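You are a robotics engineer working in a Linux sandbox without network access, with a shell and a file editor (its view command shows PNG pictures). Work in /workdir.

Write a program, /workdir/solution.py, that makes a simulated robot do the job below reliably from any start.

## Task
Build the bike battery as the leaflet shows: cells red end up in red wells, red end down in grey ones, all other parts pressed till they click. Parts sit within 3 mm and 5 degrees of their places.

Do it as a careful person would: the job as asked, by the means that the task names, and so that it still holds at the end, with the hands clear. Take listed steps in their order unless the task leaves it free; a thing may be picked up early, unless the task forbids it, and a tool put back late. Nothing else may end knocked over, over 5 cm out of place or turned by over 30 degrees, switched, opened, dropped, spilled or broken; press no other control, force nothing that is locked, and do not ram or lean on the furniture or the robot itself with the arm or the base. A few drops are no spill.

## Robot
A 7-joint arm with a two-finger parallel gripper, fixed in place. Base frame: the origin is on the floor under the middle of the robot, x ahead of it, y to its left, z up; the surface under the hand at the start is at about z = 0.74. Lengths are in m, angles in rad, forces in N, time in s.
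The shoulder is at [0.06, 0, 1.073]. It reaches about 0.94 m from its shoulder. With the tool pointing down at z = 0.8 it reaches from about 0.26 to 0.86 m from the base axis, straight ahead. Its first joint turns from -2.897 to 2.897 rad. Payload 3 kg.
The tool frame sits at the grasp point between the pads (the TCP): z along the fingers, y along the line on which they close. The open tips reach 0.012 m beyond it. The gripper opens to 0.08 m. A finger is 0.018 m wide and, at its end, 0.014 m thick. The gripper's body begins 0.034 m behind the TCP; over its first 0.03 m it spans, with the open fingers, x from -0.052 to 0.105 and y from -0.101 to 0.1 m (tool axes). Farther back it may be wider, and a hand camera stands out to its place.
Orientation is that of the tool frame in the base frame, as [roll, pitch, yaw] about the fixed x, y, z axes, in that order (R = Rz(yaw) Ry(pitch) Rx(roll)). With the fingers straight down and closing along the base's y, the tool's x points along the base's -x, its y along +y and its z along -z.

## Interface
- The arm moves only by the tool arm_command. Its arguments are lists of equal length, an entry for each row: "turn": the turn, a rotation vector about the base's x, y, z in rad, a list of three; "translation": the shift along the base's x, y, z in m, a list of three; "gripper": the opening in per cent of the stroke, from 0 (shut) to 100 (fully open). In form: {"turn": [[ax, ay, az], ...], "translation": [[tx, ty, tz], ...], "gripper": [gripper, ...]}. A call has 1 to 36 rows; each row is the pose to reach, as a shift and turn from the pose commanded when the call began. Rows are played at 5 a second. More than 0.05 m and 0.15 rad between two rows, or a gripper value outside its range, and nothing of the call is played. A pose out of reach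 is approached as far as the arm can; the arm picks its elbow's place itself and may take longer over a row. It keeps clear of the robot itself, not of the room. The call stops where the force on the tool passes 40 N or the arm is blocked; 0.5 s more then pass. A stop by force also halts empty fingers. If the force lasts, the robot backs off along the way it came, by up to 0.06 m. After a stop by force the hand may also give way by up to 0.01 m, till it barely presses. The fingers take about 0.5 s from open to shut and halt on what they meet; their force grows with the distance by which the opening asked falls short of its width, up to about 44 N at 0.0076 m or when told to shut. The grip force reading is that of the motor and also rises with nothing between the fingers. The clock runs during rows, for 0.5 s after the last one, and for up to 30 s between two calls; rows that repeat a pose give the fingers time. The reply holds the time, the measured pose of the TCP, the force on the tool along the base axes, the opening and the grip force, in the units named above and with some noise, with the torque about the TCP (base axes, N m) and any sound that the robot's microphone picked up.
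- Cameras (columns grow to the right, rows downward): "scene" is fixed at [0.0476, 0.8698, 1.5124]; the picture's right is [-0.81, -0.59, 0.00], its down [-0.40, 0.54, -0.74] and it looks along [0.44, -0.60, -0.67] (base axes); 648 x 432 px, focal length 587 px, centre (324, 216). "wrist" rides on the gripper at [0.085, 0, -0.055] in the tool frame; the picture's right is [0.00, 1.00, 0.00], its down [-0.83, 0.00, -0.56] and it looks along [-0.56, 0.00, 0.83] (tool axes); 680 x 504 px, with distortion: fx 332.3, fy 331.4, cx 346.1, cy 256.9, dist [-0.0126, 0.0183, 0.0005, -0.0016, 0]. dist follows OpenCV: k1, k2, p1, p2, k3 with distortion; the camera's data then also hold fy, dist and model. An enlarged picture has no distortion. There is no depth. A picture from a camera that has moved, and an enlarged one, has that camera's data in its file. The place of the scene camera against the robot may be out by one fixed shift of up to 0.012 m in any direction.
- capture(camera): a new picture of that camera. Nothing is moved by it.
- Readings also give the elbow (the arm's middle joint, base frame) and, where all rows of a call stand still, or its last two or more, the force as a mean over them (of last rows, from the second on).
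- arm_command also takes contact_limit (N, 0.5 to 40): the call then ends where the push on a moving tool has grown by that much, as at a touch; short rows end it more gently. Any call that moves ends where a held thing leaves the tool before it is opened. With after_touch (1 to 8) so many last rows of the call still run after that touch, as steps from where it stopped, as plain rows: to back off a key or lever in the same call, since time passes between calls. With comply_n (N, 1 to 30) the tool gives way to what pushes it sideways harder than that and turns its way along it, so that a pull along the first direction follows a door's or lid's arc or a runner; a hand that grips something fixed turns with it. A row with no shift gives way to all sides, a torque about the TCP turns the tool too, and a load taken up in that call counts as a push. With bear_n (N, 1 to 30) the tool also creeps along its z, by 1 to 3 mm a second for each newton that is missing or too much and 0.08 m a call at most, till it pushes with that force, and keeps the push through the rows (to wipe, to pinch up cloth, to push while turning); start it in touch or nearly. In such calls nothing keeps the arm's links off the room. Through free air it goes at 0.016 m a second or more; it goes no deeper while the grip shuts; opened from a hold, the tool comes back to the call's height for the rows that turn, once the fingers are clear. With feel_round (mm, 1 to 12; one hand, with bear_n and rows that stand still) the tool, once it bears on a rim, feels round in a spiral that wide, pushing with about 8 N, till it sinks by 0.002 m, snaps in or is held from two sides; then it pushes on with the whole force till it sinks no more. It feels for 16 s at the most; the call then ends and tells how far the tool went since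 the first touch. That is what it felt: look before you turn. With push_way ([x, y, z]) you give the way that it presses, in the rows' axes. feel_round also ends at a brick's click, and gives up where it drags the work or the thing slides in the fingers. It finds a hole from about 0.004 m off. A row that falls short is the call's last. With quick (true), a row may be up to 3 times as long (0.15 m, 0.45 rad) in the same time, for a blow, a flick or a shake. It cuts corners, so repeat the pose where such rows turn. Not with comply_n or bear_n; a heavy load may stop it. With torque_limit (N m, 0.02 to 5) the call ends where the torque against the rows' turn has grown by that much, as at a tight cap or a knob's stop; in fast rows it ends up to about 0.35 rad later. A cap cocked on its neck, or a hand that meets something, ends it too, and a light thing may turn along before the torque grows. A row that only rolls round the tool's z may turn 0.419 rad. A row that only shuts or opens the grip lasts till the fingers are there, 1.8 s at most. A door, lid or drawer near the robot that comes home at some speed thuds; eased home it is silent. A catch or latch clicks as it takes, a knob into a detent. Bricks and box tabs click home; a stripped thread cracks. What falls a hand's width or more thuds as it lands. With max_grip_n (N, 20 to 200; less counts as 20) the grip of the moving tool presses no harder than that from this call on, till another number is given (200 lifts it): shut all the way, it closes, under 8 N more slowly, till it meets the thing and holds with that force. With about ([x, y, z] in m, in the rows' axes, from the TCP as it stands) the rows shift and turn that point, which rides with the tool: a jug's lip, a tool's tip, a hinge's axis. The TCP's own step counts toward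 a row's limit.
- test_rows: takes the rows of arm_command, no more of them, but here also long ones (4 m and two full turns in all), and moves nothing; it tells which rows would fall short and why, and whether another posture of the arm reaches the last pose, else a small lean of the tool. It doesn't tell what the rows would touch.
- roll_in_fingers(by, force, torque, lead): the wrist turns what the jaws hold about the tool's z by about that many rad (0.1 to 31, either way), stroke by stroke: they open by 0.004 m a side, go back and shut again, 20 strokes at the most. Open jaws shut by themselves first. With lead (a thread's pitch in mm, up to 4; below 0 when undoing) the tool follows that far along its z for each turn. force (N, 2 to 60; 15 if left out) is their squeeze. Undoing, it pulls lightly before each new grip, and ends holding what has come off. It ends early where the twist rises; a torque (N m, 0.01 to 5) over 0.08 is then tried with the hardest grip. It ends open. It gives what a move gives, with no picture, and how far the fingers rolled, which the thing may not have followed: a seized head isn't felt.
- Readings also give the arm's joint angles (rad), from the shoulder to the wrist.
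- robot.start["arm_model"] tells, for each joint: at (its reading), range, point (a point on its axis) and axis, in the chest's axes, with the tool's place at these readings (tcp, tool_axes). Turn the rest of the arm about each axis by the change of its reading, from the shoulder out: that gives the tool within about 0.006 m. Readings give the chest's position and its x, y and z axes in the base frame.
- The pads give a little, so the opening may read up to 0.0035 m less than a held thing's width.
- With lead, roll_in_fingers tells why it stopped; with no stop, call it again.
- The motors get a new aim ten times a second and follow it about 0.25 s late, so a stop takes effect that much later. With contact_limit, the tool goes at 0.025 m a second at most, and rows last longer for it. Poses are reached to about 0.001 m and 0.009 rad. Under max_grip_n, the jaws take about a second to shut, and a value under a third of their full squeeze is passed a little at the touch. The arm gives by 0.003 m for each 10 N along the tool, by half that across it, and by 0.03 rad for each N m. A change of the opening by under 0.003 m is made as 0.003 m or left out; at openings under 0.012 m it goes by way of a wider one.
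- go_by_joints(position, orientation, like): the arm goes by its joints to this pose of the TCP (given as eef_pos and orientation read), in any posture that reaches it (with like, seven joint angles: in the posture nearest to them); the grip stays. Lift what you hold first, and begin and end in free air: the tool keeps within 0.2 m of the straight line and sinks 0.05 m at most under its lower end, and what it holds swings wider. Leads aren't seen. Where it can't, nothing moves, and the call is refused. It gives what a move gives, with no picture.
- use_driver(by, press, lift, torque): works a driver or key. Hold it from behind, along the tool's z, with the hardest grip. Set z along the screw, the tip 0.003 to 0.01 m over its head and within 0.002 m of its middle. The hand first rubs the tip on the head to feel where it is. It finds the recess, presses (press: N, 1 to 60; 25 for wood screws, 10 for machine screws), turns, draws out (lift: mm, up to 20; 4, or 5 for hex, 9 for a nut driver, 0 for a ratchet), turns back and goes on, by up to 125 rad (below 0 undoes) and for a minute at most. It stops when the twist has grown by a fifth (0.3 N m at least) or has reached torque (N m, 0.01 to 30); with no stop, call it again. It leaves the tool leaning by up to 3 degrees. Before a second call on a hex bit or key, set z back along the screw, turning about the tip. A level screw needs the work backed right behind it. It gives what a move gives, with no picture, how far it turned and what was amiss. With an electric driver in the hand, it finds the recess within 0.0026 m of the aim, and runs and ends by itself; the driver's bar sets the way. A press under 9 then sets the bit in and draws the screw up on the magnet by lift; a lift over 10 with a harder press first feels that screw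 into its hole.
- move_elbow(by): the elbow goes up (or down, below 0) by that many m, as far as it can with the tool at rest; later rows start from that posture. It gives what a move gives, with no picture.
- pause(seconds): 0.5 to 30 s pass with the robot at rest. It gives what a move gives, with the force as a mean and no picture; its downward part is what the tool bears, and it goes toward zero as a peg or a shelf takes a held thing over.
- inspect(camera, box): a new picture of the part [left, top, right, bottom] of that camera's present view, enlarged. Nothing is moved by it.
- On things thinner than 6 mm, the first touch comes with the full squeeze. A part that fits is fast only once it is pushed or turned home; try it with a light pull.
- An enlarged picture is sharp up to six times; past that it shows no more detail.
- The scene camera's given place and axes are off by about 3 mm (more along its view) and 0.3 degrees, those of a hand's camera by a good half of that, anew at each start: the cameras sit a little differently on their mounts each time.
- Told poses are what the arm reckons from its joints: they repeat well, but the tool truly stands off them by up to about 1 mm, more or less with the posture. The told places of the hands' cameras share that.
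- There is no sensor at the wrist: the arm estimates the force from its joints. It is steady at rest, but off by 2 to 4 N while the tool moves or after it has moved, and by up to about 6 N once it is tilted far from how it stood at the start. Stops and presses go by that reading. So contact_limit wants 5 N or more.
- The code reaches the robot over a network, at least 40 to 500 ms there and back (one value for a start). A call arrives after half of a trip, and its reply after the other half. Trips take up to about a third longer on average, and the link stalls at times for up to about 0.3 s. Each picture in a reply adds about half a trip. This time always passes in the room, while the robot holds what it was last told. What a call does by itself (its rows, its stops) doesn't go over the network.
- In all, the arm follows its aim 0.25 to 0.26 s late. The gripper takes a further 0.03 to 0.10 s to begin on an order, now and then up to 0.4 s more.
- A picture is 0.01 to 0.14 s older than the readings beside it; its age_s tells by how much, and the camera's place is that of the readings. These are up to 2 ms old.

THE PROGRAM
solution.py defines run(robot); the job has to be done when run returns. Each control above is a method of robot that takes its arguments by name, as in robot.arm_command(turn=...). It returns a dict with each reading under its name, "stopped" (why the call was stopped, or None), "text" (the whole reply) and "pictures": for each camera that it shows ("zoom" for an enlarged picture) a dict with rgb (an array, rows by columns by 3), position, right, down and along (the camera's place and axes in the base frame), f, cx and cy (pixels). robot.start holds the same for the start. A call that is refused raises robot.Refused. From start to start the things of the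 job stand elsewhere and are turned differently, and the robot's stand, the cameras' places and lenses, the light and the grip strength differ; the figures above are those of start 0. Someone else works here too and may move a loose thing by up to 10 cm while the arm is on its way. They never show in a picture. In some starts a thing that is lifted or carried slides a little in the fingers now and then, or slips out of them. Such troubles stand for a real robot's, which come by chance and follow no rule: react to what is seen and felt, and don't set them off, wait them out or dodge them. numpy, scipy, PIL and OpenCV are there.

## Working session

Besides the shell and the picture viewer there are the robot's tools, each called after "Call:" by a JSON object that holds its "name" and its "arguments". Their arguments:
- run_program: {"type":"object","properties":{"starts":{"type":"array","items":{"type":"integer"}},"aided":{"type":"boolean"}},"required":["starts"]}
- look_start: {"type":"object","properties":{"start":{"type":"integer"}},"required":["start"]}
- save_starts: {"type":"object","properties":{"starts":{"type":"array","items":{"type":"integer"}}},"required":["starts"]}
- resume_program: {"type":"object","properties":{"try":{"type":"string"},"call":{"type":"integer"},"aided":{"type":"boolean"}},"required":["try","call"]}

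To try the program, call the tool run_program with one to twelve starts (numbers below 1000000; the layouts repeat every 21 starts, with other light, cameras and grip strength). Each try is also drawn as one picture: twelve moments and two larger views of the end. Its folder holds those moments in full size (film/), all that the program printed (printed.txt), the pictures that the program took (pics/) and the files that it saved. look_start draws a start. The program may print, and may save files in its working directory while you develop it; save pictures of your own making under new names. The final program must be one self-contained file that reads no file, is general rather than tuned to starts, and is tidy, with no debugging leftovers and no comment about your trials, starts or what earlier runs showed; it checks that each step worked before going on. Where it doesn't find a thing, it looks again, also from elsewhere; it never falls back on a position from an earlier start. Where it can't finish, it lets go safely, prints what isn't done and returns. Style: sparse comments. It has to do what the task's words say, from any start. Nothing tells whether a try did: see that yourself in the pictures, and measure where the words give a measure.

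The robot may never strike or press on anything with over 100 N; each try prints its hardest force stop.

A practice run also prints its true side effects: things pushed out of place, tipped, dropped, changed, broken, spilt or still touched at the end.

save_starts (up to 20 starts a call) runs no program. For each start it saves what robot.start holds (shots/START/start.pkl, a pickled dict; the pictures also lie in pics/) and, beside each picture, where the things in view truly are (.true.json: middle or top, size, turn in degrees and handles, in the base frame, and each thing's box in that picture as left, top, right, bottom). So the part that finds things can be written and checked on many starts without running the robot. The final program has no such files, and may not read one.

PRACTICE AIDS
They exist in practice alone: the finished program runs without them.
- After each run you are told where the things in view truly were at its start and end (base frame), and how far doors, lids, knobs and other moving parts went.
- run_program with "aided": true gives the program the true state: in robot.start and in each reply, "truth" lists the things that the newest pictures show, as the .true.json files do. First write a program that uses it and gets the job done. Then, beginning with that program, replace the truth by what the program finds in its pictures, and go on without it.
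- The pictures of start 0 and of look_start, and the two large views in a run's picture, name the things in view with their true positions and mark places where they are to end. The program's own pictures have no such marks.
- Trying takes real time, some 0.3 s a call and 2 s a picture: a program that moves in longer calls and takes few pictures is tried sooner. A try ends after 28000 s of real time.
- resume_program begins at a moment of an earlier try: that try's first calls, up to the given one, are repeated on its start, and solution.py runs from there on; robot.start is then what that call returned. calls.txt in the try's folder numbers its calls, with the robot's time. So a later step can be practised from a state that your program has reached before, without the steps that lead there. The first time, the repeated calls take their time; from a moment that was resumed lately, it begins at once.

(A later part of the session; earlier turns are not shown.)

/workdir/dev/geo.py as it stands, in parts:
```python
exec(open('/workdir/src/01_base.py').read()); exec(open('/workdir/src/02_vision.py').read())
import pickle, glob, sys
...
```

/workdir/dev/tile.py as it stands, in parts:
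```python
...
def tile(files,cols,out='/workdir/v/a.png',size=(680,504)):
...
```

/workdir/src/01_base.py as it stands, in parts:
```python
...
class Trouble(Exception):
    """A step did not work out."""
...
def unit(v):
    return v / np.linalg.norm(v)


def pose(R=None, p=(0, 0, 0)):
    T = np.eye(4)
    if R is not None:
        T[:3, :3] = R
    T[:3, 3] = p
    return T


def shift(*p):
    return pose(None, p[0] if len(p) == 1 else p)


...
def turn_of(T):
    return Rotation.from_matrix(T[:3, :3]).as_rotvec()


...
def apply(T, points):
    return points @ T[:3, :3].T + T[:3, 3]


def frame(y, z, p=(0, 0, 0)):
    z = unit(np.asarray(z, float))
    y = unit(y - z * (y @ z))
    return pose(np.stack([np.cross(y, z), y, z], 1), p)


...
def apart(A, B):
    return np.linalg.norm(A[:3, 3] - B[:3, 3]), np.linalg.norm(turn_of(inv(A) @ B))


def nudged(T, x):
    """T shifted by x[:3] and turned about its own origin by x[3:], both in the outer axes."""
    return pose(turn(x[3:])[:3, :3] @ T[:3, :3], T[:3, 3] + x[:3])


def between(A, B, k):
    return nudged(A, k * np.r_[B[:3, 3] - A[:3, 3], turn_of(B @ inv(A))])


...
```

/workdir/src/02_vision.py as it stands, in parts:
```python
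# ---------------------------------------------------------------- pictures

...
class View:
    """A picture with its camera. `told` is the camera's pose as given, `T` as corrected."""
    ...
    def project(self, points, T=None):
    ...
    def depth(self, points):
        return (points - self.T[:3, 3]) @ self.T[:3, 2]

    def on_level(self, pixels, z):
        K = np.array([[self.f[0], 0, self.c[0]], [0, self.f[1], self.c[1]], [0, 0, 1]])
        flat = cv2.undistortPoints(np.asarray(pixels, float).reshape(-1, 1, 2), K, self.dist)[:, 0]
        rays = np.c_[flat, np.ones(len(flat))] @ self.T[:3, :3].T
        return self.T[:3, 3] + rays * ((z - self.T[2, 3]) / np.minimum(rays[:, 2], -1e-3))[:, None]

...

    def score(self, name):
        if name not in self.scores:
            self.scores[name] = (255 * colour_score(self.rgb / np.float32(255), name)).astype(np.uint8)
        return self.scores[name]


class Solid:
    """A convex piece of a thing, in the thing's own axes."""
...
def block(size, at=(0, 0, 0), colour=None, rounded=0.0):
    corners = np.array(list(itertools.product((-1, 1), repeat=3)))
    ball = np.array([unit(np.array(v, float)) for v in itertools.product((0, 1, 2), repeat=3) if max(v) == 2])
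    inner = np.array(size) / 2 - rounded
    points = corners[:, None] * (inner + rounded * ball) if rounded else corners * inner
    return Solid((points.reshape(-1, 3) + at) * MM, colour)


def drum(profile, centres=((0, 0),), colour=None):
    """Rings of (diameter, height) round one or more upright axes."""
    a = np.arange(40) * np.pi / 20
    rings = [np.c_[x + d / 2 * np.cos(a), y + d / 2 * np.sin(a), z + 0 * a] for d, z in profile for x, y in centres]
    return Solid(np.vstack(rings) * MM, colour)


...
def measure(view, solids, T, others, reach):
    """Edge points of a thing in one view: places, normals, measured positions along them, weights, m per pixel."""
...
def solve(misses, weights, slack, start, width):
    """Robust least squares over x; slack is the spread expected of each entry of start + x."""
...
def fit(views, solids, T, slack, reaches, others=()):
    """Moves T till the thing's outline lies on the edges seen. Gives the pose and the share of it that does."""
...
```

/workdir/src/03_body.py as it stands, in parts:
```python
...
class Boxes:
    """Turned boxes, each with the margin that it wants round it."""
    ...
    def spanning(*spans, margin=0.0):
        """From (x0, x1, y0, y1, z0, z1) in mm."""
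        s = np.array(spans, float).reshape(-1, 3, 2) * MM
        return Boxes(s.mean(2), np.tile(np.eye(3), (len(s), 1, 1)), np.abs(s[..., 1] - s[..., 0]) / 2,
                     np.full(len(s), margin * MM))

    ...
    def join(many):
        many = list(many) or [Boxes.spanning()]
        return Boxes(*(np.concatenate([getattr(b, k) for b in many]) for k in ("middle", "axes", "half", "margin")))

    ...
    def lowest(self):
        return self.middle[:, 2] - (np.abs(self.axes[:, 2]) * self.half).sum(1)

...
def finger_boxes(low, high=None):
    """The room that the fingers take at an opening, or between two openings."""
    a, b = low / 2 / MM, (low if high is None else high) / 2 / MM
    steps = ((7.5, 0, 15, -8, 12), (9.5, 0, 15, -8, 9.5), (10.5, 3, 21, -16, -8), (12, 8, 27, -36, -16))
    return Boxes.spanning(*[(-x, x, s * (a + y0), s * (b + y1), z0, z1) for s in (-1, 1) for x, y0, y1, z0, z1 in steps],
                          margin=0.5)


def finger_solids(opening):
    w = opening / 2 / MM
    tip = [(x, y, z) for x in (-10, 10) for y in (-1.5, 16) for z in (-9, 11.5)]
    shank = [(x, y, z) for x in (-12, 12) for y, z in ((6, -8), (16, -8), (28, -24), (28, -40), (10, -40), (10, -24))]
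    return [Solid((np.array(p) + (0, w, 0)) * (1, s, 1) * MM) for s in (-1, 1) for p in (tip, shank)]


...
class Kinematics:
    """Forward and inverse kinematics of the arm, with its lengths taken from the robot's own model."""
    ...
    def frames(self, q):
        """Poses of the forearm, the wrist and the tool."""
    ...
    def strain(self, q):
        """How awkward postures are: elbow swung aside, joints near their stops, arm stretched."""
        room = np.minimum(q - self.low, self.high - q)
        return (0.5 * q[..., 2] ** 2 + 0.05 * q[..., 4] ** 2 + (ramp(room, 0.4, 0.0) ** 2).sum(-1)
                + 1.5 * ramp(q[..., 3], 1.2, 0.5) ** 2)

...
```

```bash
cd /workdir; cat > src/04_things.py <<'EOF'
# ---------------------------------------------------------------- the things (sizes in mm)

class Kind:
    def __init__(self, name, solids, boxes):
        self.name, self.solids, self.boxes = name, solids, boxes
        self.points = np.vstack([s.points for s in solids])


def cover_shell():
    points = block((71.9, 166.7, 100), (0, 0, 39.9), rounded=5.5).points
    points[:, 2] = np.maximum(points[:, 2], 0)
    return Solid(points, "dark")


# The case's axes: x across, y towards the charging socket, z up from the table.
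FLOOR = 12
WELLS = [((2 * row - 1) * 19, (column - 2) * 26, (row + column) % 2 == 0) for column in range(5) for row in (1, 0)]
CASE = Kind("case",
            [drum([(24.06, 21), (24.06, 38)], [(x, y)], "red" if red else None) for x, y, red in WELLS]
            + [block((57, 17.5, 16), (0, -79, 20))],
            Boxes.spanning((-62, 62, -150, 126, 0, 4), (-50, 50, -138, 114, 0, 11), (-33, 33, -92, 68, 0, 19),
                           (-31, 31, -64, 64, 0, 38), (-29, 29, -88, -70, 0, 28), (-17, 17, -121, -109, 0, 28),
                           (-7, 7, 84, 98, 0, 24)))
CELL = Kind("cell", [drum([(18.3, 17.5), (18.3, 32.5)], colour="red"), drum([(18.3, -32.5), (18.3, 17.5)], colour="teal")],
            Boxes.spanning((-9, 9, -5.5, 5.5, -32.5, 32.5), (-5.5, 5.5, -9, 9, -32.5, 32.5)))
BRIDGE = Kind("bridge",
              [drum([(24.7, 0), (24.7, 6.2)], [(0, y)], "orange") for y in (-19, 19)]
              + [drum([(24.7, 6.2), (24.7, 9.3), (23.9, 9.7)], [(0, -19), (0, 19)], "orange"),
                 block((14.5, 11.9, 14), (0, 0, 16.5), "orange", 1.2)],
              Boxes.spanning((-12, 12, -26, 26, 0, 9.5), (-8, 8, -31, 31, 0, 9.5), (-7, 7, -6, 6, 9.5, 23.5)))
BOARD = Kind("control board",
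             [block((1.5, 50, 42), (0, 0, 34.9), "green"), block((10, 50, 14), (0, 0, 7))]
             + [block((4.25, 47.9, 18.9), (x, 0, 45.4), "any", 0.4) for x in (-2.87, 2.87)],
             Boxes.spanning((-5, 5, -25, 25, 0, 56)))
FUSE = Kind("fuse",
            [block((9, 29.2, 21), (0, 0, 10.5), "yellow", 1.2)] + [block((1, 8, 12.5), (0, y, -6.25), "any") for y in (-8, 8)],
            Boxes.spanning((-4.5, 4.5, -14.6, 14.6, 0, 21), (-0.5, 0.5, -12, 12, -12.5, 0)))
CAP = Kind("socket cap", [drum([(19.9, 0), (19.9, 16.3), (17.5, 17.6)], colour="blue")],
           Boxes.spanning((-10, 10, -6, 6, 0, 17.6), (-6, 6, -10, 10, 0, 17.6)))
COVER = Kind("cover", [cover_shell(), block((11.5, 70, 20), (0, 0, 96), "dark", 2), block((0.4, 109.9, 34), (-36.1, 0, 47.4), "white")],
             Boxes.spanning((-36, 36, -83.5, 83.5, 0, 90), (-6, 6, -35, 35, 90, 106)))
TRAY = Kind("tray", [block((90, 240, 24), (0, 0, 12), "white")], Boxes.spanning((-45, 45, -120, 120, 0, 24), margin=2))
LEAFLET = Kind("leaflet", [block((2, 420, 330), (0, 0, 165), "white")], Boxes.spanning((-2, 200, -210, 210, 0, 330), margin=10))


class Thing:
    def __init__(self, kind, T):
        self.kind, self.T = kind, T
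        self.placed = False

    def boxes(self):
        return self.kind.boxes.at(self.T)


EOF
cat > src/05_arm.py <<'EOF'
# ---------------------------------------------------------------- moving and looking

class Arm:
    """The robot's controls, in terms of poses."""

    def __init__(self, robot):
        self.robot = robot
        self.kin = Kinematics(robot.start)
        self.correction = np.eye(4)
        self.clicks = 0
        self.read(robot.start)
        self.aim = self.T
        self.opening = STROKE

    def read(self, reply):
        self.reply = reply
        self.T = pose(Rotation.from_euler("xyz", reply["orientation"]).as_matrix(), reply["eef_pos"])
        self.q = np.array(reply["joint angles"])
        self.width = reply["gripper_width"]
        self.force = np.array(reply.get("mean force", reply["wrist_force"]))
        self.stopped = reply["stopped"]
        self.clicks += "click" in reply["text"]

    def rows(self, poses):
        return dict(translation=[(T[:3, 3] - self.aim[:3, 3]).tolist() for T in poses],
                    turn=[turn_of(T @ inv(self.aim)).tolist() for T in poses],
                    gripper=[float(np.clip(100 * self.opening / STROKE, 0, 100))] * len(poses))

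    def play(self, poses, loaded=False, **options):
        """Runs through the poses. False if the arm was stopped or fell short."""
        while poses:
            count = 1
            while count < min(36, len(poses)) and apart(self.aim, poses[count])[1] < 2.6:
                count += 1
            chunk, poses = poses[:count], poses[count:]
            self.read(self.robot.arm_command(**self.rows(chunk), **options))
            off, turned = apart(self.T, chunk[-1])
            if self.stopped or not loaded and (off > 3 * MM or turned > 2 * DEG):
                self.aim = self.T
                return False
            self.aim = chunk[-1]
        return True

    def straight(self, T, step=0.03, hold=0, **options):
        far, turned = apart(self.aim, T)
        count = int(max(1, np.ceil(far / step), np.ceil(turned / 0.12)))
        return self.play([between(self.aim, T, (i + 1) / count) for i in range(count)] + [T] * hold, **options)

    def along(self, path, step=0.04):
        """Follows a densely sampled path, easing in and out."""
        cost = np.cumsum([0] + [max(far / step, turned / 0.13) for far, turned in map(apart, path, path[1:])])
        count = int(np.ceil(cost[-1])) + 2
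        pace = np.minimum(np.minimum(np.arange(count), np.arange(count)[::-1]) + 1, 2)
        marks = np.interp(np.cumsum(pace) / pace.sum() * cost[-1], cost, np.arange(len(path)))
        first = np.minimum(marks.astype(int), len(path) - 2)
        return self.play([between(path[i], path[i + 1], m - i) for i, m in zip(first, marks)])

    def by_joints(self, T, q):
        try:
            self.read(self.robot.go_by_joints(position=T[:3, 3].tolist(), like=q.tolist(),
                                              orientation=Rotation.from_matrix(T[:3, :3]).as_euler("xyz").tolist()))
        except self.robot.Refused:
            return False
        far, turned = apart(self.T, T)
        there = far < 3 * MM and turned < 2 * DEG
        self.aim = T if there else self.T
        return there and not self.stopped

    def set_opening(self, opening, rows=2):
        self.opening = opening
        return self.play([self.aim] * rows, loaded=True)

    def view(self, picture):
        view = View(picture, self.correction)
        view.hand = self.T
        view.hidden = [(finger_solids(self.width), self.T)]
        return view

    def capture(self):
        return self.view(self.robot.capture(camera="wrist")["pictures"]["wrist"])

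    def camera(self, T):
        """The view that the wrist camera would have with the tool at T, without its picture."""
        view = View(self.robot.start["pictures"]["wrist"])
        view.T = T @ MOUNT @ self.correction
        view.hidden = [(finger_solids(self.width), T)]
        return view

    def zoom(self, points, border=0.015):
        """An enlarged picture of the given points and a border round them."""
        camera = self.camera(self.T)
        pixels = camera.project(points)
        low, high = pixels.min(0), pixels.max(0)
        room = high - low + 2 * border * camera.f[0] / max(camera.depth(points).mean(), 0.05)
        half = np.clip((room / camera.size).max(), 0.2, 1) * camera.size / 2
        middle = np.clip((low + high) / 2, half, camera.size - half)
        box = np.clip(np.r_[middle - half, middle + half].round(), 0, np.tile(camera.size, 2))
        return self.view(self.robot.inspect(camera="wrist", box=[int(b) for b in box])["pictures"]["zoom"])


EOF
cat > src/06_world.py <<'EOF'
class Room:
    """What stands on the table, and ways for the arm between it."""

    def __init__(self, arm):
        self.arm, self.kin = arm, arm.kin
        self.table = 0.74
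        self.things = []
        self.walls = []
        self.held = None
        self.in_hand = np.eye(4)

    def obstacles(self, but=()):
        return Boxes.join([t.boxes() for t in self.things if t is not self.held and t not in but] + self.walls)

    def gaps(self, boxes, poses, obstacles, table=True):
        """The free room round the boxes at each of the poses."""
        placed = boxes.at(poses)
        gaps = placed.gaps(obstacles)
        if table:
            gaps = np.minimum(gaps, placed.lowest() - placed.margin - self.table)
        return gaps.reshape(-1, len(boxes.middle)).min(1)

    def arm_gaps(self, q, obstacles, fingers):
        forearm, wrist, tool = self.kin.frames(q)
        return np.min([self.gaps(FOREARM, forearm, obstacles), self.gaps(WRIST, wrist, obstacles),
                       self.gaps(Boxes.join([PALM, fingers]), tool, obstacles)], 0)

    def load(self):
        """The fingers and what they hold."""
        arm = self.arm
        if self.held is None:
            return finger_boxes(min(arm.width, arm.opening), max(arm.width, arm.opening))
        return Boxes.join([finger_boxes(arm.width), self.held.kind.boxes.at(self.in_hand)])

    def raised(self, q, up, back):
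        T = self.kin.frames(q)[2, 0]
        inward = unit((self.kin.shoulder - T[:3, 3]) * (1, 1, 0))
        return q if up == back == 0 else self.kin.solve(shift(up * Z + back * inward) @ T, q)

    def route(self, goal):
        """Postures to pass on the way to a goal posture: the lowest way that keeps well clear of everything."""
        start, obstacles, load = self.arm.q, self.obstacles(), self.load()
        heights = self.kin.frames([start, goal])[2, :, 2, 3]
        ends = np.clip(self.arm_gaps([start, goal], obstacles, load), -1, 0.025) - 0.002
        best, best_gap = None, -1
        for level, back in ((0, 0), (0.14, 0), (0.19, 0), (0.19, 0.04), (0.25, 0), (0.25, 0.06), (0.33, 0.06), (0.25, 0.14),
                            (0.4, 0.14)):
            stops = [self.raised(q, max(0, self.table + level - z), back) for q, z in zip((start, goal), heights)]
            if stops[0] is None or stops[1] is None:
                continue
            stops = [start] + stops + [goal]
            path = self.through(stops, 0.04)
            places = self.kin.frames(path)[2, :, :3, 3]
            wanted = np.min([np.full(len(path), 0.023)]
                            + [e + 0.15 * np.linalg.norm(places - places[k], axis=1) for e, k in zip(ends, (0, -1))], 0)
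            gap = (self.arm_gaps(path, obstacles, load) - wanted).min()
            if gap >= 0:
                return stops
            if gap > best_gap:
                best, best_gap = stops, gap
        return best if best_gap > -0.012 else None

    @staticmethod
    def through(stops, step):
        legs = [np.linspace(a, b, int(np.abs(b - a).max() / step) + 2)[1:] for a, b in zip(stops, stops[1:])]
        return np.vstack([stops[0]] + legs)

    def travel(self, T, q=None):
        arm = self.arm
        q = self.kin.solve(T) if q is None else q
        for attempt in range(3):
            stops = None if q is None else self.route(q)
            if stops is None:
                raise Trouble("no clear way to a pose")
            path = list(self.kin.frames(self.through(stops, 0.02))[2])
            path[0] = arm.aim
            if attempt == 0:
                there = arm.along(path)
            else:
                there = all(arm.by_joints(self.kin.frames(s)[2, 0], s) for s in stops[1:])
            if arm.stopped:
                raise Trouble(f"the arm was stopped on its way ({arm.stopped})")
            if there:
                swing = np.abs(arm.q - q)[3:].max()
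                if swing < 0.25 or arm.by_joints(T, q):
                    return
        raise Trouble("the arm did not reach a pose")

    def viewpoint(self, eye, target, down):
        """A tool pose and posture from which the camera looks from near the eye at the target."""
        obstacles, load = self.obstacles(), self.load()
        inward = unit((self.kin.shoulder - eye) * (1, 1, 0))
        for back in np.arange(0, 0.4, 0.04):
            found = []
            for roll in np.arange(-180, 180, 15) * DEG:
                at = eye + back * inward * (1 if np.hypot(*eye[:2]) > 0.45 else -1)
                T = frame(down, target - at, at) @ turn(Z * roll) @ inv(MOUNT)
                q = self.kin.solve(T)
                if q is not None and T[2, 2] < -0.4 and self.arm_gaps(q, obstacles, load)[0] > 0.025:
                    found.append((self.kin.strain(q) + 0.5 * roll ** 2, T, q))
            found = [f for f in found if f[0] < 2]
            if found:
                return min(found, key=lambda f: f[0])[1:]
        raise Trouble("no place to look from")


def level_map(views, name, origin, extent, z, step):
    """Colour scores of the views on a level grid round a pose (view, x, y); nan where a view does not see."""
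    xs, ys = (np.arange(-e, e + step / 2, step) for e in extent)
    grid = apply(origin, np.stack(np.meshgrid(xs, ys, [0.0], indexing="ij"), -1)[:, :, 0])
    grid[..., 2] = z
    maps = []
    for view in views:
        pixels = view.project(grid).astype(np.float32)
        seen = cv2.remap(view.free(), pixels[..., 0], pixels[..., 1], cv2.INTER_NEAREST) > 0
        score = cv2.remap(view.score(name), pixels[..., 0], pixels[..., 1], cv2.INTER_LINEAR) / np.float32(255)
        maps.append(np.where(seen & (view.depth(grid) > 0.05), score, np.nan))
    return np.array(maps), grid


def find_case(view, table):
    """The case, by the chequer of its red wells."""
    step = 3 * MM
    centre = view.on_level([view.c], table)[0]
    red, grid = level_map([view], "red", shift(centre), (0.5, 0.5), table + 0.033, step)
    red = cv2.blur(np.nan_to_num(red[0]), (7, 7))
    best = []
    for yaw in np.arange(0, 360, 6) * DEG:
        R = turn(Z * yaw)
        at = [np.roll(red, -np.round(apply(R, np.array([x, y, 0]) * MM)[:2] / step).astype(int), (0, 1)) for x, y, _ in WELLS]
        reds = np.array([a for a, w in zip(at, WELLS) if w[2]])
        score = reds.min(0) + reds.mean(0) - 2 * np.mean([a for a, w in zip(at, WELLS) if not w[2]], 0)
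        i = np.unravel_index(score.argmax(), score.shape)
        best.append((score[i], shift(*grid[i][:2], table) @ R))
    score, T = max(best, key=lambda b: b[0])
    if score < 0.4:
        return None
    T, share = fit([view], CASE.solids, T, (0.02, 0.02, 0, 0, 0, 0.2), np.array([7, 5, 3, 3, 2]) * MM)
    return T if share > 0.35 else None


def calibrate(views, T):
    """Fits the camera's seat on the hand and the case's pose together."""
    correction, total = np.eye(4), np.zeros(12)
    slack = np.array([0.02, 0.02, 0.02, 0, 0, 0.1] + [0.003] * 3 + [0.005] * 3)
    share = 0
    for reach in np.array([6, 5, 3, 2, 1.2, 0.8, 0.6, 0.5]) * MM:
        seen = [(v, m) for v in views for m in [measure(v, CASE.solids, T, (), reach)] if m]

        def misses(x):
            moved, seat = nudged(T, x[:6]), nudged(correction, x[6:])
            return np.concatenate([((v.project(apply(moved, m[0]), v.told @ seat) * m[1]).sum(1) - m[2]) * m[4] for v, m in seen])

        weights = np.concatenate([m[3] for _, m in seen])
        x, left = solve(misses, weights, slack, total, max(reach / 4, 0.15 * MM))
        T, correction, total = nudged(T, x[:6]), nudged(correction, x[6:]), total + x
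        for view in views:
            view.T = view.told @ correction
        share = np.mean((weights > 0.2) & (np.abs(left) < 0.4 * MM))
    return T, correction, share


EOF
python3 - <<'EOF'
s=open('/workdir/src/02_vision.py').read()
s=s.replace('''    def score(self, name):''','''    def free(self):
        """The pixels that the fingers do not hide."""
        if "free" not in self.scores:
            mask = np.ones(self.rgb.shape[:2], np.uint8)
            for solids, T in self.hidden:
                for solid in solids:
                    cv2.fillConvexPoly(mask, cv2.convexHull(self.project(apply(T, solid.points)).astype(np.int32)), 0)
            self.scores["free"] = cv2.erode(mask, np.ones((9, 9), np.uint8))
        return self.scores["free"]

    def score(self, name):''')
open('/workdir/src/02_vision.py','w').write(s)
EOF
cat > dev/x_survey.py <<'EOF'
import pickle, time
np.set_printoptions(precision=3, suppress=True, linewidth=200)
def run(robot):
    arm = Arm(robot); room = Room(arm)
    log = []
    def keep(tag, v):
        log.append((tag, {k: getattr(v, k) for k in ('rgb','size','f','c','dist','told','T','hand')}, arm.width)); return v
    scene = View(robot.start["pictures"]["scene"])
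    aim = scene.on_level([scene.c], room.table)[0]
    out = unit((aim - room.kin.shoulder) * (1, 1, 0))
    eye = room.kin.shoulder * (1, 1, 0) + 0.33 * out + Z * (room.table + 0.42)
    room.travel(*room.viewpoint(eye, aim, out))
    v = keep('first', arm.capture())
    B = find_case(v, room.table)
    print('case', B[:3, 3], turn_of(B) / DEG, arm.q)
    room.things.append(Thing(CASE, B))
    room.walls = [Boxes.spanning((230, 600, -330, 330, 0, 150), (300, 600, -330, 330, 0, 330)).at(B)]
    views = []
    mid = apply(B, Z * 0.035)
    for yaw, tilt in ((-70, 0), (0, 0), (0, -30), (90, 0), (180, 0), (180, -35)):
        T = shift(mid) @ pose(B[:3, :3]) @ turn(Z * yaw * DEG) @ frame(Y, -Z) @ turn(Y * tilt * DEG * (1 if yaw == 180 else -1)) @ shift(0, 0, -0.13)
        q = room.kin.solve(T)
        if q is None or room.kin.strain(q) > 2: print('skip', yaw, tilt); continue
        room.travel(T, q)
        print(yaw, tilt, (arm.T[:3, 3] - T[:3, 3]) / MM, turn_of(arm.T @ inv(T)) / DEG, arm.q - q)
        views.append(keep('cal', arm.zoom(apply(B, CASE.points), 0.01)))
        print('   mount', (inv(arm.T) @ views[-1].told)[:3, 3] / MM, turn_of(inv(arm.T @ MOUNT) @ views[-1].told) / DEG)
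    t = time.time()
    B, arm.correction, share = calibrate(views, B)
    print('cal', B[:3, 3] / MM, turn_of(B) / DEG, arm.correction[:3, 3] / MM, turn_of(arm.correction) / DEG, share, time.time() - t)
    for v in views: print('   view', (fit([v], CASE.solids, B, (.01, .01, 0, 0, 0, 0), [1 * MM, .5 * MM])[0] - B)[:2, 3] / MM)
    room.table = B[2, 3]
    for ex, ey, tx, ty, s in [(140, 330, 20, 400, -1), (100, 80, 0, 150, -1), (100, -80, 0, -150, -1), (140, -330, 20, -400, -1),
                           (-200, -400, 50, -400, 1), (-200, -140, 50, -140, 1), (-200, 140, 50, 140, 1), (-200, 400, 50, 400, 1)]:
        T, q = room.viewpoint(apply(B, np.array([ex, ey, 420]) * MM), apply(B, np.array([tx, ty, 0]) * MM), s * B[:3, 0])
        room.travel(T, q)
        print('survey', apply(inv(B), (T @ MOUNT)[:3, 3]), q, np.abs(arm.q - q).max().round(2), arm.reply['time'])
        keep('survey', arm.capture())
    pickle.dump((B, arm.correction, log), open('log.pkl', 'wb'))
EOF
cat > build.sh <<'EOF'
#!/bin/bash
cd /workdir; cat src/0*.py $1 > solution.py; python3 -m py_compile solution.py && echo built $(wc -l < solution.py)
EOF
chmod +x build.sh; ./build.sh dev/x_survey.py
```

```text
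built 843
```

Call:
{"name": "run_program", "arguments": {"starts": [0]}}

```text
start 0: the program ran to its end; ended at 64 s after 33 calls; force stops 0; side effects: none; picture: runs/006_start0/film.png
truly, at the start (base frame, m): battery cell middle [0.434, 0.574, 0.772], turned -21.0 degrees; battery cell middle [0.591, 0.678, 0.772], turned 74.0 degrees; battery cell middle [0.516, 0.519, 0.776], turned -13.0 degrees; battery cell middle [0.564, 0.521, 0.776], turned 24.0 degrees; battery cell middle [0.374, 0.441, 0.772], turned 147.0 degrees; battery cell middle [0.566, 0.473, 0.776], turned 98.0 degrees; battery cell middle [0.52, 0.423, 0.776], turned 135.0 degrees; battery cell middle [0.568, 0.425, 0.776], turned 172.0 degrees; battery cell middle [0.38, 0.275, 0.772], turned -13.0 degrees; battery cell middle [0.57, 0.377, 0.776], turned -114.0 degrees; cell bridge middle [0.686, 0.22, 0.751], turned -91.0 degrees; cell bridge middle [0.675, 0.146, 0.751], turned -58.0 degrees; cell bridge middle [0.481, -0.027, 0.751], turned -49.0 degrees; cell bridge middle [0.668, 0.059, 0.751], turned 161.0 degrees; cell bridge middle [0.632, -0.29, 0.751], turned -87.0 degrees; control board middle [0.683, -0.045, 0.776], turned -101.0 degrees
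truly, at the end (base frame, m): battery cell middle [0.434, 0.574, 0.772], turned -21.0 degrees; battery cell middle [0.591, 0.678, 0.772], turned 74.0 degrees; battery cell middle [0.516, 0.519, 0.776], turned -13.0 degrees; battery cell middle [0.564, 0.521, 0.776], turned 24.0 degrees; battery cell middle [0.374, 0.441, 0.772], turned 147.0 degrees; battery cell middle [0.566, 0.473, 0.776], turned 98.0 degrees; battery cell middle [0.52, 0.423, 0.776], turned 135.0 degrees; battery cell middle [0.568, 0.425, 0.776], turned 172.0 degrees; battery cell middle [0.38, 0.275, 0.772], turned -13.0 degrees; battery cell middle [0.57, 0.377, 0.776], turned -114.0 degrees; cell bridge middle [0.686, 0.22, 0.751], turned -91.0 degrees; cell bridge middle [0.675, 0.146, 0.751], turned -58.0 degrees; cell bridge middle [0.481, -0.027, 0.751], turned -49.0 degrees; cell bridge middle [0.668, 0.059, 0.751], turned 161.0 degrees; cell bridge middle [0.632, -0.29, 0.751], turned -87.0 degrees; control board middle [0.683, -0.045, 0.776], turned -101.0 degrees
case [0.54  0.196 0.74 ] [ 0.     0.    -0.063] [ 0.482 -0.351 -0.106  2.356 -0.037  1.304  0.028]
-70 0 [-0.49  -0.212 -0.1  ] [ 0.173  0.027 -0.043] [ 0.02  -0.001 -0.019  0.001  0.012  0.    -0.009]
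   mount [ 85.364   0.873 -55.344] [ 0.063 -0.004 -0.189]
0 0 [-0.29  -0.112  0.4  ] [-0.091  0.115 -0.028] [-0.088  0.001  0.087 -0.001 -0.028  0.003  0.02 ]
   mount [ 84.311   0.679 -54.833] [ 0.012 -0.097  0.113]
0 -30 [-0.39  -0.84   0.017] [ 0.079  0.08  -0.188] [-0.08  -0.     0.093  0.005 -0.047 -0.006  0.033]
   mount [ 84.621   0.824 -55.108] [ 0.047 -0.038  0.03 ]
90 0 [ 0.11  -0.812  0.4  ] [-0.     0.034  0.281] [-0.335  0.008  0.329  0.001 -0.095  0.003  0.063]
   mount [ 84.101  -0.148 -55.1  ] [-0.005 -0.03   0.178]
180 0 [-0.19  -0.112 -0.1  ] [-0.091 -0.114 -0.109] [-0.489  0.024  0.483 -0.001 -0.152  0.005  0.111]
   mount [ 85.908  -0.77  -55.03 ] [-0.129  0.021 -0.016]
180 -35 [0.245 0.17  0.61 ] [-0.169 -0.106 -0.105] [ 0.003 -0.002 -0.004 -0.001  0.     0.     0.004]
   mount [ 85.736  -0.412 -54.676] [-0.188 -0.028  0.063]
cal [539.916 193.188 740.105] [ 0.     0.    -0.359] [-0.96  -1.962 -2.094] [-0.253 -0.239  0.21 ] 0.6512053707659444 0.26352715492248535
   view [ 0.049 -0.05 ]
   view [-0.166 -0.439]
   view [-0.014  0.044]
   view [ 0.065 -0.276]
   view [-0.079 -0.   ]
   view [0.15  0.104]
survey [0.14 0.33 0.42] [ 0.791  0.54  -0.009  1.382 -0.144  0.883 -2.252] 0.03 32.5
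survey [0.1  0.08 0.42] [ 0.459 -0.032  0.049  2.22  -0.077  0.556 -2.54 ] 0.06 36.0
survey [ 0.1  -0.08  0.42] [ 0.219 -0.195  0.013  2.37  -0.378  0.676 -2.672] 0.21 39.0
survey [ 0.14 -0.33  0.42] [-0.185 -0.08  -0.068  2.249 -0.136  0.623 -3.32 ] 0.45 42.4
survey [-0.2  -0.4   0.42] [-0.513 -0.399  0.003  2.399 -0.03   1.194 -0.492] 0.27 50.4
survey [-0.2  -0.14  0.42] [ 0.147 -0.557 -0.003  2.526  0.008  1.232  0.148] 0.15 53.8
survey [-0.2   0.14  0.42] [ 0.737 -0.16  -0.006  2.167  0.042  1.18   0.72 ] 0.55 57.4
survey [-0.2   0.4   0.42] [1.003 0.494 0.005 1.295 0.049 1.385 1.004] 0.01 62.9
```

```bash
cd /workdir; cat runs/006*/printed.txt
```

```text
case [0.54  0.196 0.74 ] [ 0.     0.    -0.063] [ 0.482 -0.351 -0.106  2.356 -0.037  1.304  0.028]
-70 0 [-0.49  -0.212 -0.1  ] [ 0.173  0.027 -0.043] [ 0.02  -0.001 -0.019  0.001  0.012  0.    -0.009]
   mount [ 85.364   0.873 -55.344] [ 0.063 -0.004 -0.189]
0 0 [-0.29  -0.112  0.4  ] [-0.091  0.115 -0.028] [-0.088  0.001  0.087 -0.001 -0.028  0.003  0.02 ]
   mount [ 84.311   0.679 -54.833] [ 0.012 -0.097  0.113]
0 -30 [-0.39  -0.84   0.017] [ 0.079  0.08  -0.188] [-0.08  -0.     0.093  0.005 -0.047 -0.006  0.033]
   mount [ 84.621   0.824 -55.108] [ 0.047 -0.038  0.03 ]
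90 0 [ 0.11  -0.812  0.4  ] [-0.     0.034  0.281] [-0.335  0.008  0.329  0.001 -0.095  0.003  0.063]
   mount [ 84.101  -0.148 -55.1  ] [-0.005 -0.03   0.178]
180 0 [-0.19  -0.112 -0.1  ] [-0.091 -0.114 -0.109] [-0.489  0.024  0.483 -0.001 -0.152  0.005  0.111]
   mount [ 85.908  -0.77  -55.03 ] [-0.129  0.021 -0.016]
180 -35 [0.245 0.17  0.61 ] [-0.169 -0.106 -0.105] [ 0.003 -0.002 -0.004 -0.001  0.     0.     0.004]
   mount [ 85.736  -0.412 -54.676] [-0.188 -0.028  0.063]
cal [539.916 193.188 740.105] [ 0.     0.    -0.359] [-0.96  -1.962 -2.094] [-0.253 -0.239  0.21 ] 0.6512053707659444 0.26352715492248535
   view [ 0.049 -0.05 ]
   view [-0.166 -0.439]
   view [-0.014  0.044]
   view [ 0.065 -0.276]
   view [-0.079 -0.   ]
   view [0.15  0.104]
survey [0.14 0.33 0.42] [ 0.791  0.54  -0.009  1.382 -0.144  0.883 -2.252] 0.03 32.5
survey [0.1  0.08 0.42] [ 0.459 -0.032  0.049  2.22  -0.077  0.556 -2.54 ] 0.06 36.0
survey [ 0.1  -0.08  0.42] [ 0.219 -0.195  0.013  2.37  -0.378  0.676 -2.672] 0.21 39.0
survey [ 0.14 -0.33  0.42] [-0.185 -0.08  -0.068  2.249 -0.136  0.623 -3.32 ] 0.45 42.4
survey [-0.2  -0.4   0.42] [-0.513 -0.399  0.003  2.399 -0.03   1.194 -0.492] 0.27 50.4
survey [-0.2  -0.14  0.42] [ 0.147 -0.557 -0.003  2.526  0.008  1.232  0.148] 0.15 53.8
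survey [-0.2   0.14  0.42] [ 0.737 -0.16  -0.006  2.167  0.042  1.18   0.72 ] 0.55 57.4
survey [-0.2   0.4   0.42] [1.003 0.494 0.005 1.295 0.049 1.385 1.004] 0.01 62.9
```

```bash
cd /workdir; cat > dev/x_cal.py <<'EOF'
import pickle, time
np.set_printoptions(precision=2, suppress=True, linewidth=200)
def run(robot):
    arm = Arm(robot); room = Room(arm)
    log = []
    scene = View(robot.start["pictures"]["scene"])
    aim = scene.on_level([scene.c], room.table)[0]
    out = unit((aim - room.kin.shoulder) * (1, 1, 0))
    eye = room.kin.shoulder * (1, 1, 0) + 0.33 * out + Z * (room.table + 0.42)
    room.travel(*room.viewpoint(eye, aim, out))
    B = find_case(arm.capture(), room.table)
    room.things.append(Thing(CASE, B))
    room.walls = [Boxes.spanning((230, 600, -330, 330, 0, 150), (300, 600, -330, 330, 0, 330)).at(B)]
    mid = apply(B, Z * 0.035)
    for yaw in (-70, 0, 90, 180):
      for tilt, off in ((0,(0,0,-0.13)),(0,(0.0,0.1,-0.13)),(0,(0.0,-0.1,-0.13)),(0,(0.1,0,-0.11)),(0,(-0.04,0,-0.2)),(-30,(0,0,-0.13)),(25,(0,0,-0.13))):
        T = shift(mid) @ pose(B[:3, :3]) @ turn(Z * yaw * DEG) @ frame(Y, -Z) @ turn(Y * tilt * DEG) @ shift(*off)
        q = room.kin.solve(T)
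        if q is None or room.kin.strain(q) > 2 or room.arm_gaps(q, room.obstacles(), room.load())[0] < 0.02: print('skip', yaw, tilt); continue
        room.travel(T, q); T0 = arm.T
        arm.read(robot.pause(seconds=1.0)); T1 = arm.T
        v = arm.zoom(apply(B, CASE.points), 0.01)
        print(yaw, tilt, 'err', (T0[:3, 3] - T[:3, 3]) / MM, (T1[:3, 3] - T[:3, 3]) / MM, turn_of(T0 @ inv(T)) / DEG, turn_of(T1 @ inv(T)) / DEG, 'cam-tool', (v.told - T1 @ MOUNT)[:3, 3] / MM, turn_of(v.told @ inv(T1 @ MOUNT)) / DEG, 'fk-tool', (room.kin.frames(arm.q)[2,0]-T1)[:3,3]/MM)
        log.append(({k: getattr(v, k) for k in ('rgb','size','f','c','dist','told','T','hand')}, T, arm.q))
    print(robot.inspect(camera='wrist', box=[0,0,100,100]).keys(), robot.capture(camera='wrist')['text'])
    pickle.dump((B, log), open('log.pkl', 'wb'))
EOF
./build.sh dev/x_cal.py
```

```text
built 830
```

Call:
{"name": "run_program", "arguments": {"starts": [1]}}

```text
start 1: the program ran to its end; ended at 133 s after 91 calls; force stops 0; side effects: none; picture: runs/007_start1/film.png
truly, at the start (base frame, m): battery cell middle [0.553, 0.599, 0.772], turned 93.0 degrees; battery cell middle [0.63, 0.611, 0.772], turned -87.0 degrees; battery cell middle [0.536, 0.471, 0.776], turned -17.0 degrees; battery cell middle [0.584, 0.47, 0.776], turned 20.0 degrees; battery cell middle [0.388, 0.344, 0.772], turned 96.0 degrees; battery cell middle [0.583, 0.422, 0.776], turned 94.0 degrees; battery cell middle [0.534, 0.375, 0.776], turned 131.0 degrees; battery cell middle [0.582, 0.374, 0.776], turned 168.0 degrees; battery cell middle [0.46, 0.17, 0.772], turned 175.0 degrees; battery cell middle [0.581, 0.326, 0.776], turned -118.0 degrees; cell bridge middle [0.72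, 0.078, 0.751], turned 128.0 degrees; cell bridge middle [0.755, -0.134, 0.751], turned 165.0 degrees; cell bridge middle [0.415, 0.036, 0.751], turned -98.0 degrees; cell bridge middle [0.441, -0.196, 0.751], turned -176.0 degrees; cell bridge middle [0.475, -0.331, 0.751], turned 19.0 degrees; control board middle [0.582, -0.126, 0.776], turned -117.0 degrees
truly, at the end (base frame, m): battery cell middle [0.553, 0.599, 0.772], turned 93.0 degrees; battery cell middle [0.388, 0.344, 0.772], turned 96.0 degrees; battery cell middle [0.534, 0.375, 0.776], turned 131.0 degrees; battery cell middle [0.46, 0.17, 0.772], turned 175.0 degrees; battery cell middle [0.581, 0.326, 0.776], turned -118.0 degrees; cell bridge middle [0.72, 0.078, 0.751], turned 128.0 degrees; cell bridge middle [0.755, -0.134, 0.751], turned 165.0 degrees; cell bridge middle [0.415, 0.036, 0.751], turned -98.0 degrees; cell bridge middle [0.441, -0.196, 0.751], turned -176.0 degrees; cell bridge middle [0.475, -0.331, 0.751], turned 19.0 degrees; control board middle [0.582, -0.126, 0.776], turned -117.0 degrees; plug-in fuse middle [0.723, -0.312, 0.744], turned -57.0 degrees; socket cap middle [0.79, -0.202, 0.749], turned -78.0 degrees; battery hood middle [0.747, 0.521, 0.776], turned 101.0 degrees; battery base middle [0.54, 0.13, 0.762], turned -90.0 degrees; cell holder middle [0.559, 0.423, 0.752], turned -91.0 degrees
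.12] [-0.08  0.1  -0.1 ] [-0.08  0.1  -0.1 ] cam-tool [ 1.25 -0.18  0.24] [0.1  0.06 0.05] fk-tool [ 0.22 -0.95 -0.77]
90 0 err [-0.04 -0.2  -0.3 ] [-0.14  0.1   0.  ] [-0.   -0.21  0.06] [-0.   -0.09 -0.06] cam-tool [ 1.17 -0.4   0.5 ] [0.09 0.01 0.07] fk-tool [-0.36 -0.27 -0.09]
90 0 err [-0.04 -0.21 -0.3 ] [ 0.06 -0.21 -0.2 ] [-0.11  0.03 -0.12] [-0.11  0.09 -0.12] cam-tool [ 1.08 -0.21  0.03] [0.07 0.03 0.01] fk-tool [-0.52 -0.08 -0.54]
90 0 err [-0.44 -0.48 -0.1 ] [-0.44 -0.48  0.  ] [ 0.17  0.09 -0.  ] [ 0.17  0.02 -0.  ] cam-tool [ 0.78 -0.14  0.16] [ 0.13 -0.01  0.05] fk-tool [-0.39  0.11 -0.73]
90 0 err [-0.22  0.    0.  ] [-0.12  0.3  -0.1 ] [-0.11 -0.09  0.17] [-0.23  0.02  0.17] cam-tool [ 1.23 -0.42 -0.04] [0.17 0.04 0.1 ] fk-tool [-0.62 -0.58 -0.45]
90 0 err [0.01 0.4  0.6 ] [0.11 0.   0.3 ] [-0.29 -0.02  0.06] [-0.29 -0.02  0.06] cam-tool [ 0.74 -0.48  0.38] [0.14 0.02 0.08] fk-tool [-0.44 -0.36 -0.36]
90 -30 err [-0.06 -0.8  -0.18] [ 0.04 -0.3   0.12] [ 0.08  0.03 -0.21] [ 0.02 -0.03 -0.25] cam-tool [1.06 0.01 0.41] [0.06 0.09 0.12] fk-tool [-0.3  -0.02 -0.21]
90 25 err [ 0.8  -0.34  0.98] [ 0.6  -0.34  0.78] [ 0.19 -0.34 -0.19] [ 0.19 -0.29 -0.1 ] cam-tool [ 1.09 -0.22 -0.29] [0.15 0.09 0.02] fk-tool [-0.42  0.35 -0.83]
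180 0 err [-0.24  0.    0.3 ] [-0.24  0.    0.1 ] [ 0.09 -0.17 -0.05] [ 0.02 -0.11 -0.28] cam-tool [ 1.01 -0.17  0.33] [0.07 0.04 0.11] fk-tool [ 0.13 -0.59  0.45]
180 0 err [-0.72 -0.5   0.  ] [-0.92  0.   -0.3 ] [ 0.09 -0.17 -0.28] [ 0.02 -0.11 -0.28] cam-tool [ 1.61 -0.07  0.23] [0.06 0.05 0.1 ] fk-tool [ 0.06  0.08 -0.15]
180 0 err [-0.16  0.2   0.3 ] [-0.16  0.1   0.2 ] [-0.09 -0.11 -0.28] [ 0.02 -0.11 -0.28] cam-tool [ 1.41 -0.17  0.13] [0.08 0.05 0.11] fk-tool [ 0.36 -0.24 -0.35]
180 0 err [ 0.06 -0.28 -0.6 ] [-0.04  0.12 -0.4 ] [ 0.09  0.11 -0.05] [-0.02  0.   -0.05] cam-tool [ 1.3  -0.15  0.2 ] [0.12 0.1  0.03] fk-tool [-0.02 -0.87 -0.73]
180 0 err [ 0.06  0.06 -0.1 ] [ 0.16  0.06 -0.1 ] [-0.09  0.   -0.16] [-0.21  0.12 -0.16] cam-tool [ 0.89 -0.16  0.47] [0.12 0.01 0.03] fk-tool [-0.1  -0.11 -0.23]
180 -30 err [0.26 0.48 0.72] [-0.04  0.48 -0.18] [-0.08 -0.21  0.11] [-0.08 -0.32  0.11] cam-tool [ 1.22 -0.19 -0.1 ] [0.1  0.1  0.04] fk-tool [ 0.45 -0.2   0.32]
180 25 err [-0.3  -0.26 -0.32] [-0.5  -0.06 -0.22] [ 0.19  0.13 -0.07] [0.19 0.13 0.04] cam-tool [1.01 0.11 0.26] [ 0.05 -0.   -0.01] fk-tool [ 0.74 -0.53  0.11]
dict_keys(['stopped', 'text', '5.06 times; it has an f, cx and cy of its own', 'pictures']) taken
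```

```bash
cd /workdir; cat runs/007*/printed.txt
```

```text
-70 0 err [ 0.76  0.1  -0.3 ] [ 0.66  0.2  -0.5 ] [-0.12 -0.01  0.08] [-0.12 -0.01  0.19] cam-tool [0.95 0.17 0.17] [ 0.07  0.03 -0.02] fk-tool [0.3  0.68 0.41]
-70 0 err [0.75 0.61 0.  ] [0.25 0.41 0.  ] [ 0.25 -0.01  0.08] [ 0.29 -0.12  0.08] cam-tool [0.99 0.01 0.16] [0.03 0.06 0.05] fk-tool [0.12 0.02 0.39]
-70 0 err [ 0.27  0.1  -0.4 ] [-0.03 -0.1  -0.5 ] [-0.04 -0.23  0.08] [-0.08 -0.12  0.08] cam-tool [1.2  0.06 0.17] [0.07 0.07 0.05] fk-tool [-0.06 -0.23 -0.4 ]
-70 0 err [ 0.15 -0.   -0.4 ] [ 0.15 -0.3  -0.3 ] [-0.14  0.05 -0.15] [-0.1  -0.06 -0.15] cam-tool [ 0.82 -0.28  0.27] [0.1  0.03 0.08] fk-tool [0.12 0.08 0.3 ]
-70 0 err [ 0.02 -0.49 -0.  ] [ 0.12 -0.29 -0.2 ] [ 0.14 -0.05 -0.04] [ 0.14 -0.05 -0.04] cam-tool [ 0.67 -0.19  0.33] [0.02 0.   0.06] fk-tool [-0.39  0.17  0.06]
-70 -30 err [-0.18  0.4   0.32] [-0.08  0.1   0.22] [-0.1   0.21  0.23] [-0.1   0.21  0.23] cam-tool [1.23 0.08 0.11] [ 0.04  0.1  -0.05] fk-tool [ 0.01  0.34 -0.08]
-70 25 err [ 0.33 -0.05  0.08] [ 0.33  0.05 -0.12] [-0.05  0.07  0.11] [ 0.06  0.11 -0.  ] cam-tool [0.97 0.12 0.04] [0.04 0.02 0.11] fk-tool [ 0.08 -0.68 -0.23]
0 0 err [0.36 0.1  0.5 ] [0.26 0.   0.4 ] [ 0.02 -0.29 -0.14] [-0.02 -0.17 -0.37] cam-tool [ 0.66 -0.37  0.26] [ 0.14 -0.05  0.12] fk-tool [-0.16 -0.25 -0.34]
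0 0 err [ 0.14  0.8  -0.5 ] [ 0.24  0.4  -0.2 ] [-0.09 -0.17 -0.37] [-0.02 -0.17 -0.37] cam-tool [ 0.66 -0.57  0.26] [ 0.14 -0.03  0.12] fk-tool [0.05 0.09 0.17]
0 0 err [ 0.18 -0.2   0.  ] [ 0.18  0.   -0.1 ] [ 0.03 -0.11 -0.02] [-0.09  0.   -0.02] cam-tool [ 0.8  -0.22  0.3 ] [ 0.13 -0.02 -0.02] fk-tool [-0.28  0.46  0.  ]
0 0 err [0.16 0.29 0.2 ] [ 0.46 -0.01  0.1 ] [-0.09 -0.11 -0.14] [-0.09  0.   -0.02] cam-tool [ 1.2  -0.22 -0.1 ] [ 0.1 -0.  -0. ] fk-tool [0.05 0.14 0.12]
0 0 err [ 0.16 -0.05 -0.  ] [-0.14 -0.05 -0.2 ] [-0.09  0.   -0.02] [-0.09  0.   -0.02] cam-tool [ 1.   -0.12  0.3 ] [ 0.11 -0.01  0.  ] fk-tool [-0.26  0.7   0.24]
0 -30 err [ 0.36 -0.47  1.02] [ 0.16 -0.27  0.72] [-0.08  0.03  0.06] [-0.08  0.09  0.06] cam-tool [ 1.   -0.13 -0.09] [0.05 0.03 0.04] fk-tool [ 0.38 -0.67 -0.02]
0 25 err [-0.38  0.27  0.08] [-0.38  0.47 -0.12] [-0.08  0.1  -0.1 ] [-0.08  0.1  -0.1 ] cam-tool [ 1.25 -0.18  0.24] [0.1  0.06 0.05] fk-tool [ 0.22 -0.95 -0.77]
90 0 err [-0.04 -0.2  -0.3 ] [-0.14  0.1   0.  ] [-0.   -0.21  0.06] [-0.   -0.09 -0.06] cam-tool [ 1.17 -0.4   0.5 ] [0.09 0.01 0.07] fk-tool [-0.36 -0.27 -0.09]
90 0 err [-0.04 -0.21 -0.3 ] [ 0.06 -0.21 -0.2 ] [-0.11  0.03 -0.12] [-0.11  0.09 -0.12] cam-tool [ 1.08 -0.21  0.03] [0.07 0.03 0.01] fk-tool [-0.52 -0.08 -0.54]
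90 0 err [-0.44 -0.48 -0.1 ] [-0.44 -0.48  0.  ] [ 0.17  0.09 -0.  ] [ 0.17  0.02 -0.  ] cam-tool [ 0.78 -0.14  0.16] [ 0.13 -0.01  0.05] fk-tool [-0.39  0.11 -0.73]
90 0 err [-0.22  0.    0.  ] [-0.12  0.3  -0.1 ] [-0.11 -0.09  0.17] [-0.23  0.02  0.17] cam-tool [ 1.23 -0.42 -0.04] [0.17 0.04 0.1 ] fk-tool [-0.62 -0.58 -0.45]
90 0 err [0.01 0.4  0.6 ] [0.11 0.   0.3 ] [-0.29 -0.02  0.06] [-0.29 -0.02  0.06] cam-tool [ 0.74 -0.48  0.38] [0.14 0.02 0.08] fk-tool [-0.44 -0.36 -0.36]
90 -30 err [-0.06 -0.8  -0.18] [ 0.04 -0.3   0.12] [ 0.08  0.03 -0.21] [ 0.02 -0.03 -0.25] cam-tool [1.06 0.01 0.41] [0.06 0.09 0.12] fk-tool [-0.3  -0.02 -0.21]
90 25 err [ 0.8  -0.34  0.98] [ 0.6  -0.34  0.78] [ 0.19 -0.34 -0.19] [ 0.19 -0.29 -0.1 ] cam-tool [ 1.09 -0.22 -0.29] [0.15 0.09 0.02] fk-tool [-0.42  0.35 -0.83]
180 0 err [-0.24  0.    0.3 ] [-0.24  0.    0.1 ] [ 0.09 -0.17 -0.05] [ 0.02 -0.11 -0.28] cam-tool [ 1.01 -0.17  0.33] [0.07 0.04 0.11] fk-tool [ 0.13 -0.59  0.45]
180 0 err [-0.72 -0.5   0.  ] [-0.92  0.   -0.3 ] [ 0.09 -0.17 -0.28] [ 0.02 -0.11 -0.28] cam-tool [ 1.61 -0.07  0.23] [0.06 0.05 0.1 ] fk-tool [ 0.06  0.08 -0.15]
180 0 err [-0.16  0.2   0.3 ] [-0.16  0.1   0.2 ] [-0.09 -0.11 -0.28] [ 0.02 -0.11 -0.28] cam-tool [ 1.41 -0.17  0.13] [0.08 0.05 0.11] fk-tool [ 0.36 -0.24 -0.35]
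180 0 err [ 0.06 -0.28 -0.6 ] [-0.04  0.12 -0.4 ] [ 0.09  0.11 -0.05] [-0.02  0.   -0.05] cam-tool [ 1.3  -0.15  0.2 ] [0.12 0.1  0.03] fk-tool [-0.02 -0.87 -0.73]
180 0 err [ 0.06  0.06 -0.1 ] [ 0.16  0.06 -0.1 ] [-0.09  0.   -0.16] [-0.21  0.12 -0.16] cam-tool [ 0.89 -0.16  0.47] [0.12 0.01 0.03] fk-tool [-0.1  -0.11 -0.23]
180 -30 err [0.26 0.48 0.72] [-0.04  0.48 -0.18] [-0.08 -0.21  0.11] [-0.08 -0.32  0.11] cam-tool [ 1.22 -0.19 -0.1 ] [0.1  0.1  0.04] fk-tool [ 0.45 -0.2   0.32]
180 25 err [-0.3  -0.26 -0.32] [-0.5  -0.06 -0.22] [ 0.19  0.13 -0.07] [0.19 0.13 0.04] cam-tool [1.01 0.11 0.26] [ 0.05 -0.   -0.01] fk-tool [ 0.74 -0.53  0.11]
dict_keys(['stopped', 'text', '5.06 times; it has an f, cx and cy of its own', 'pictures']) taken
```

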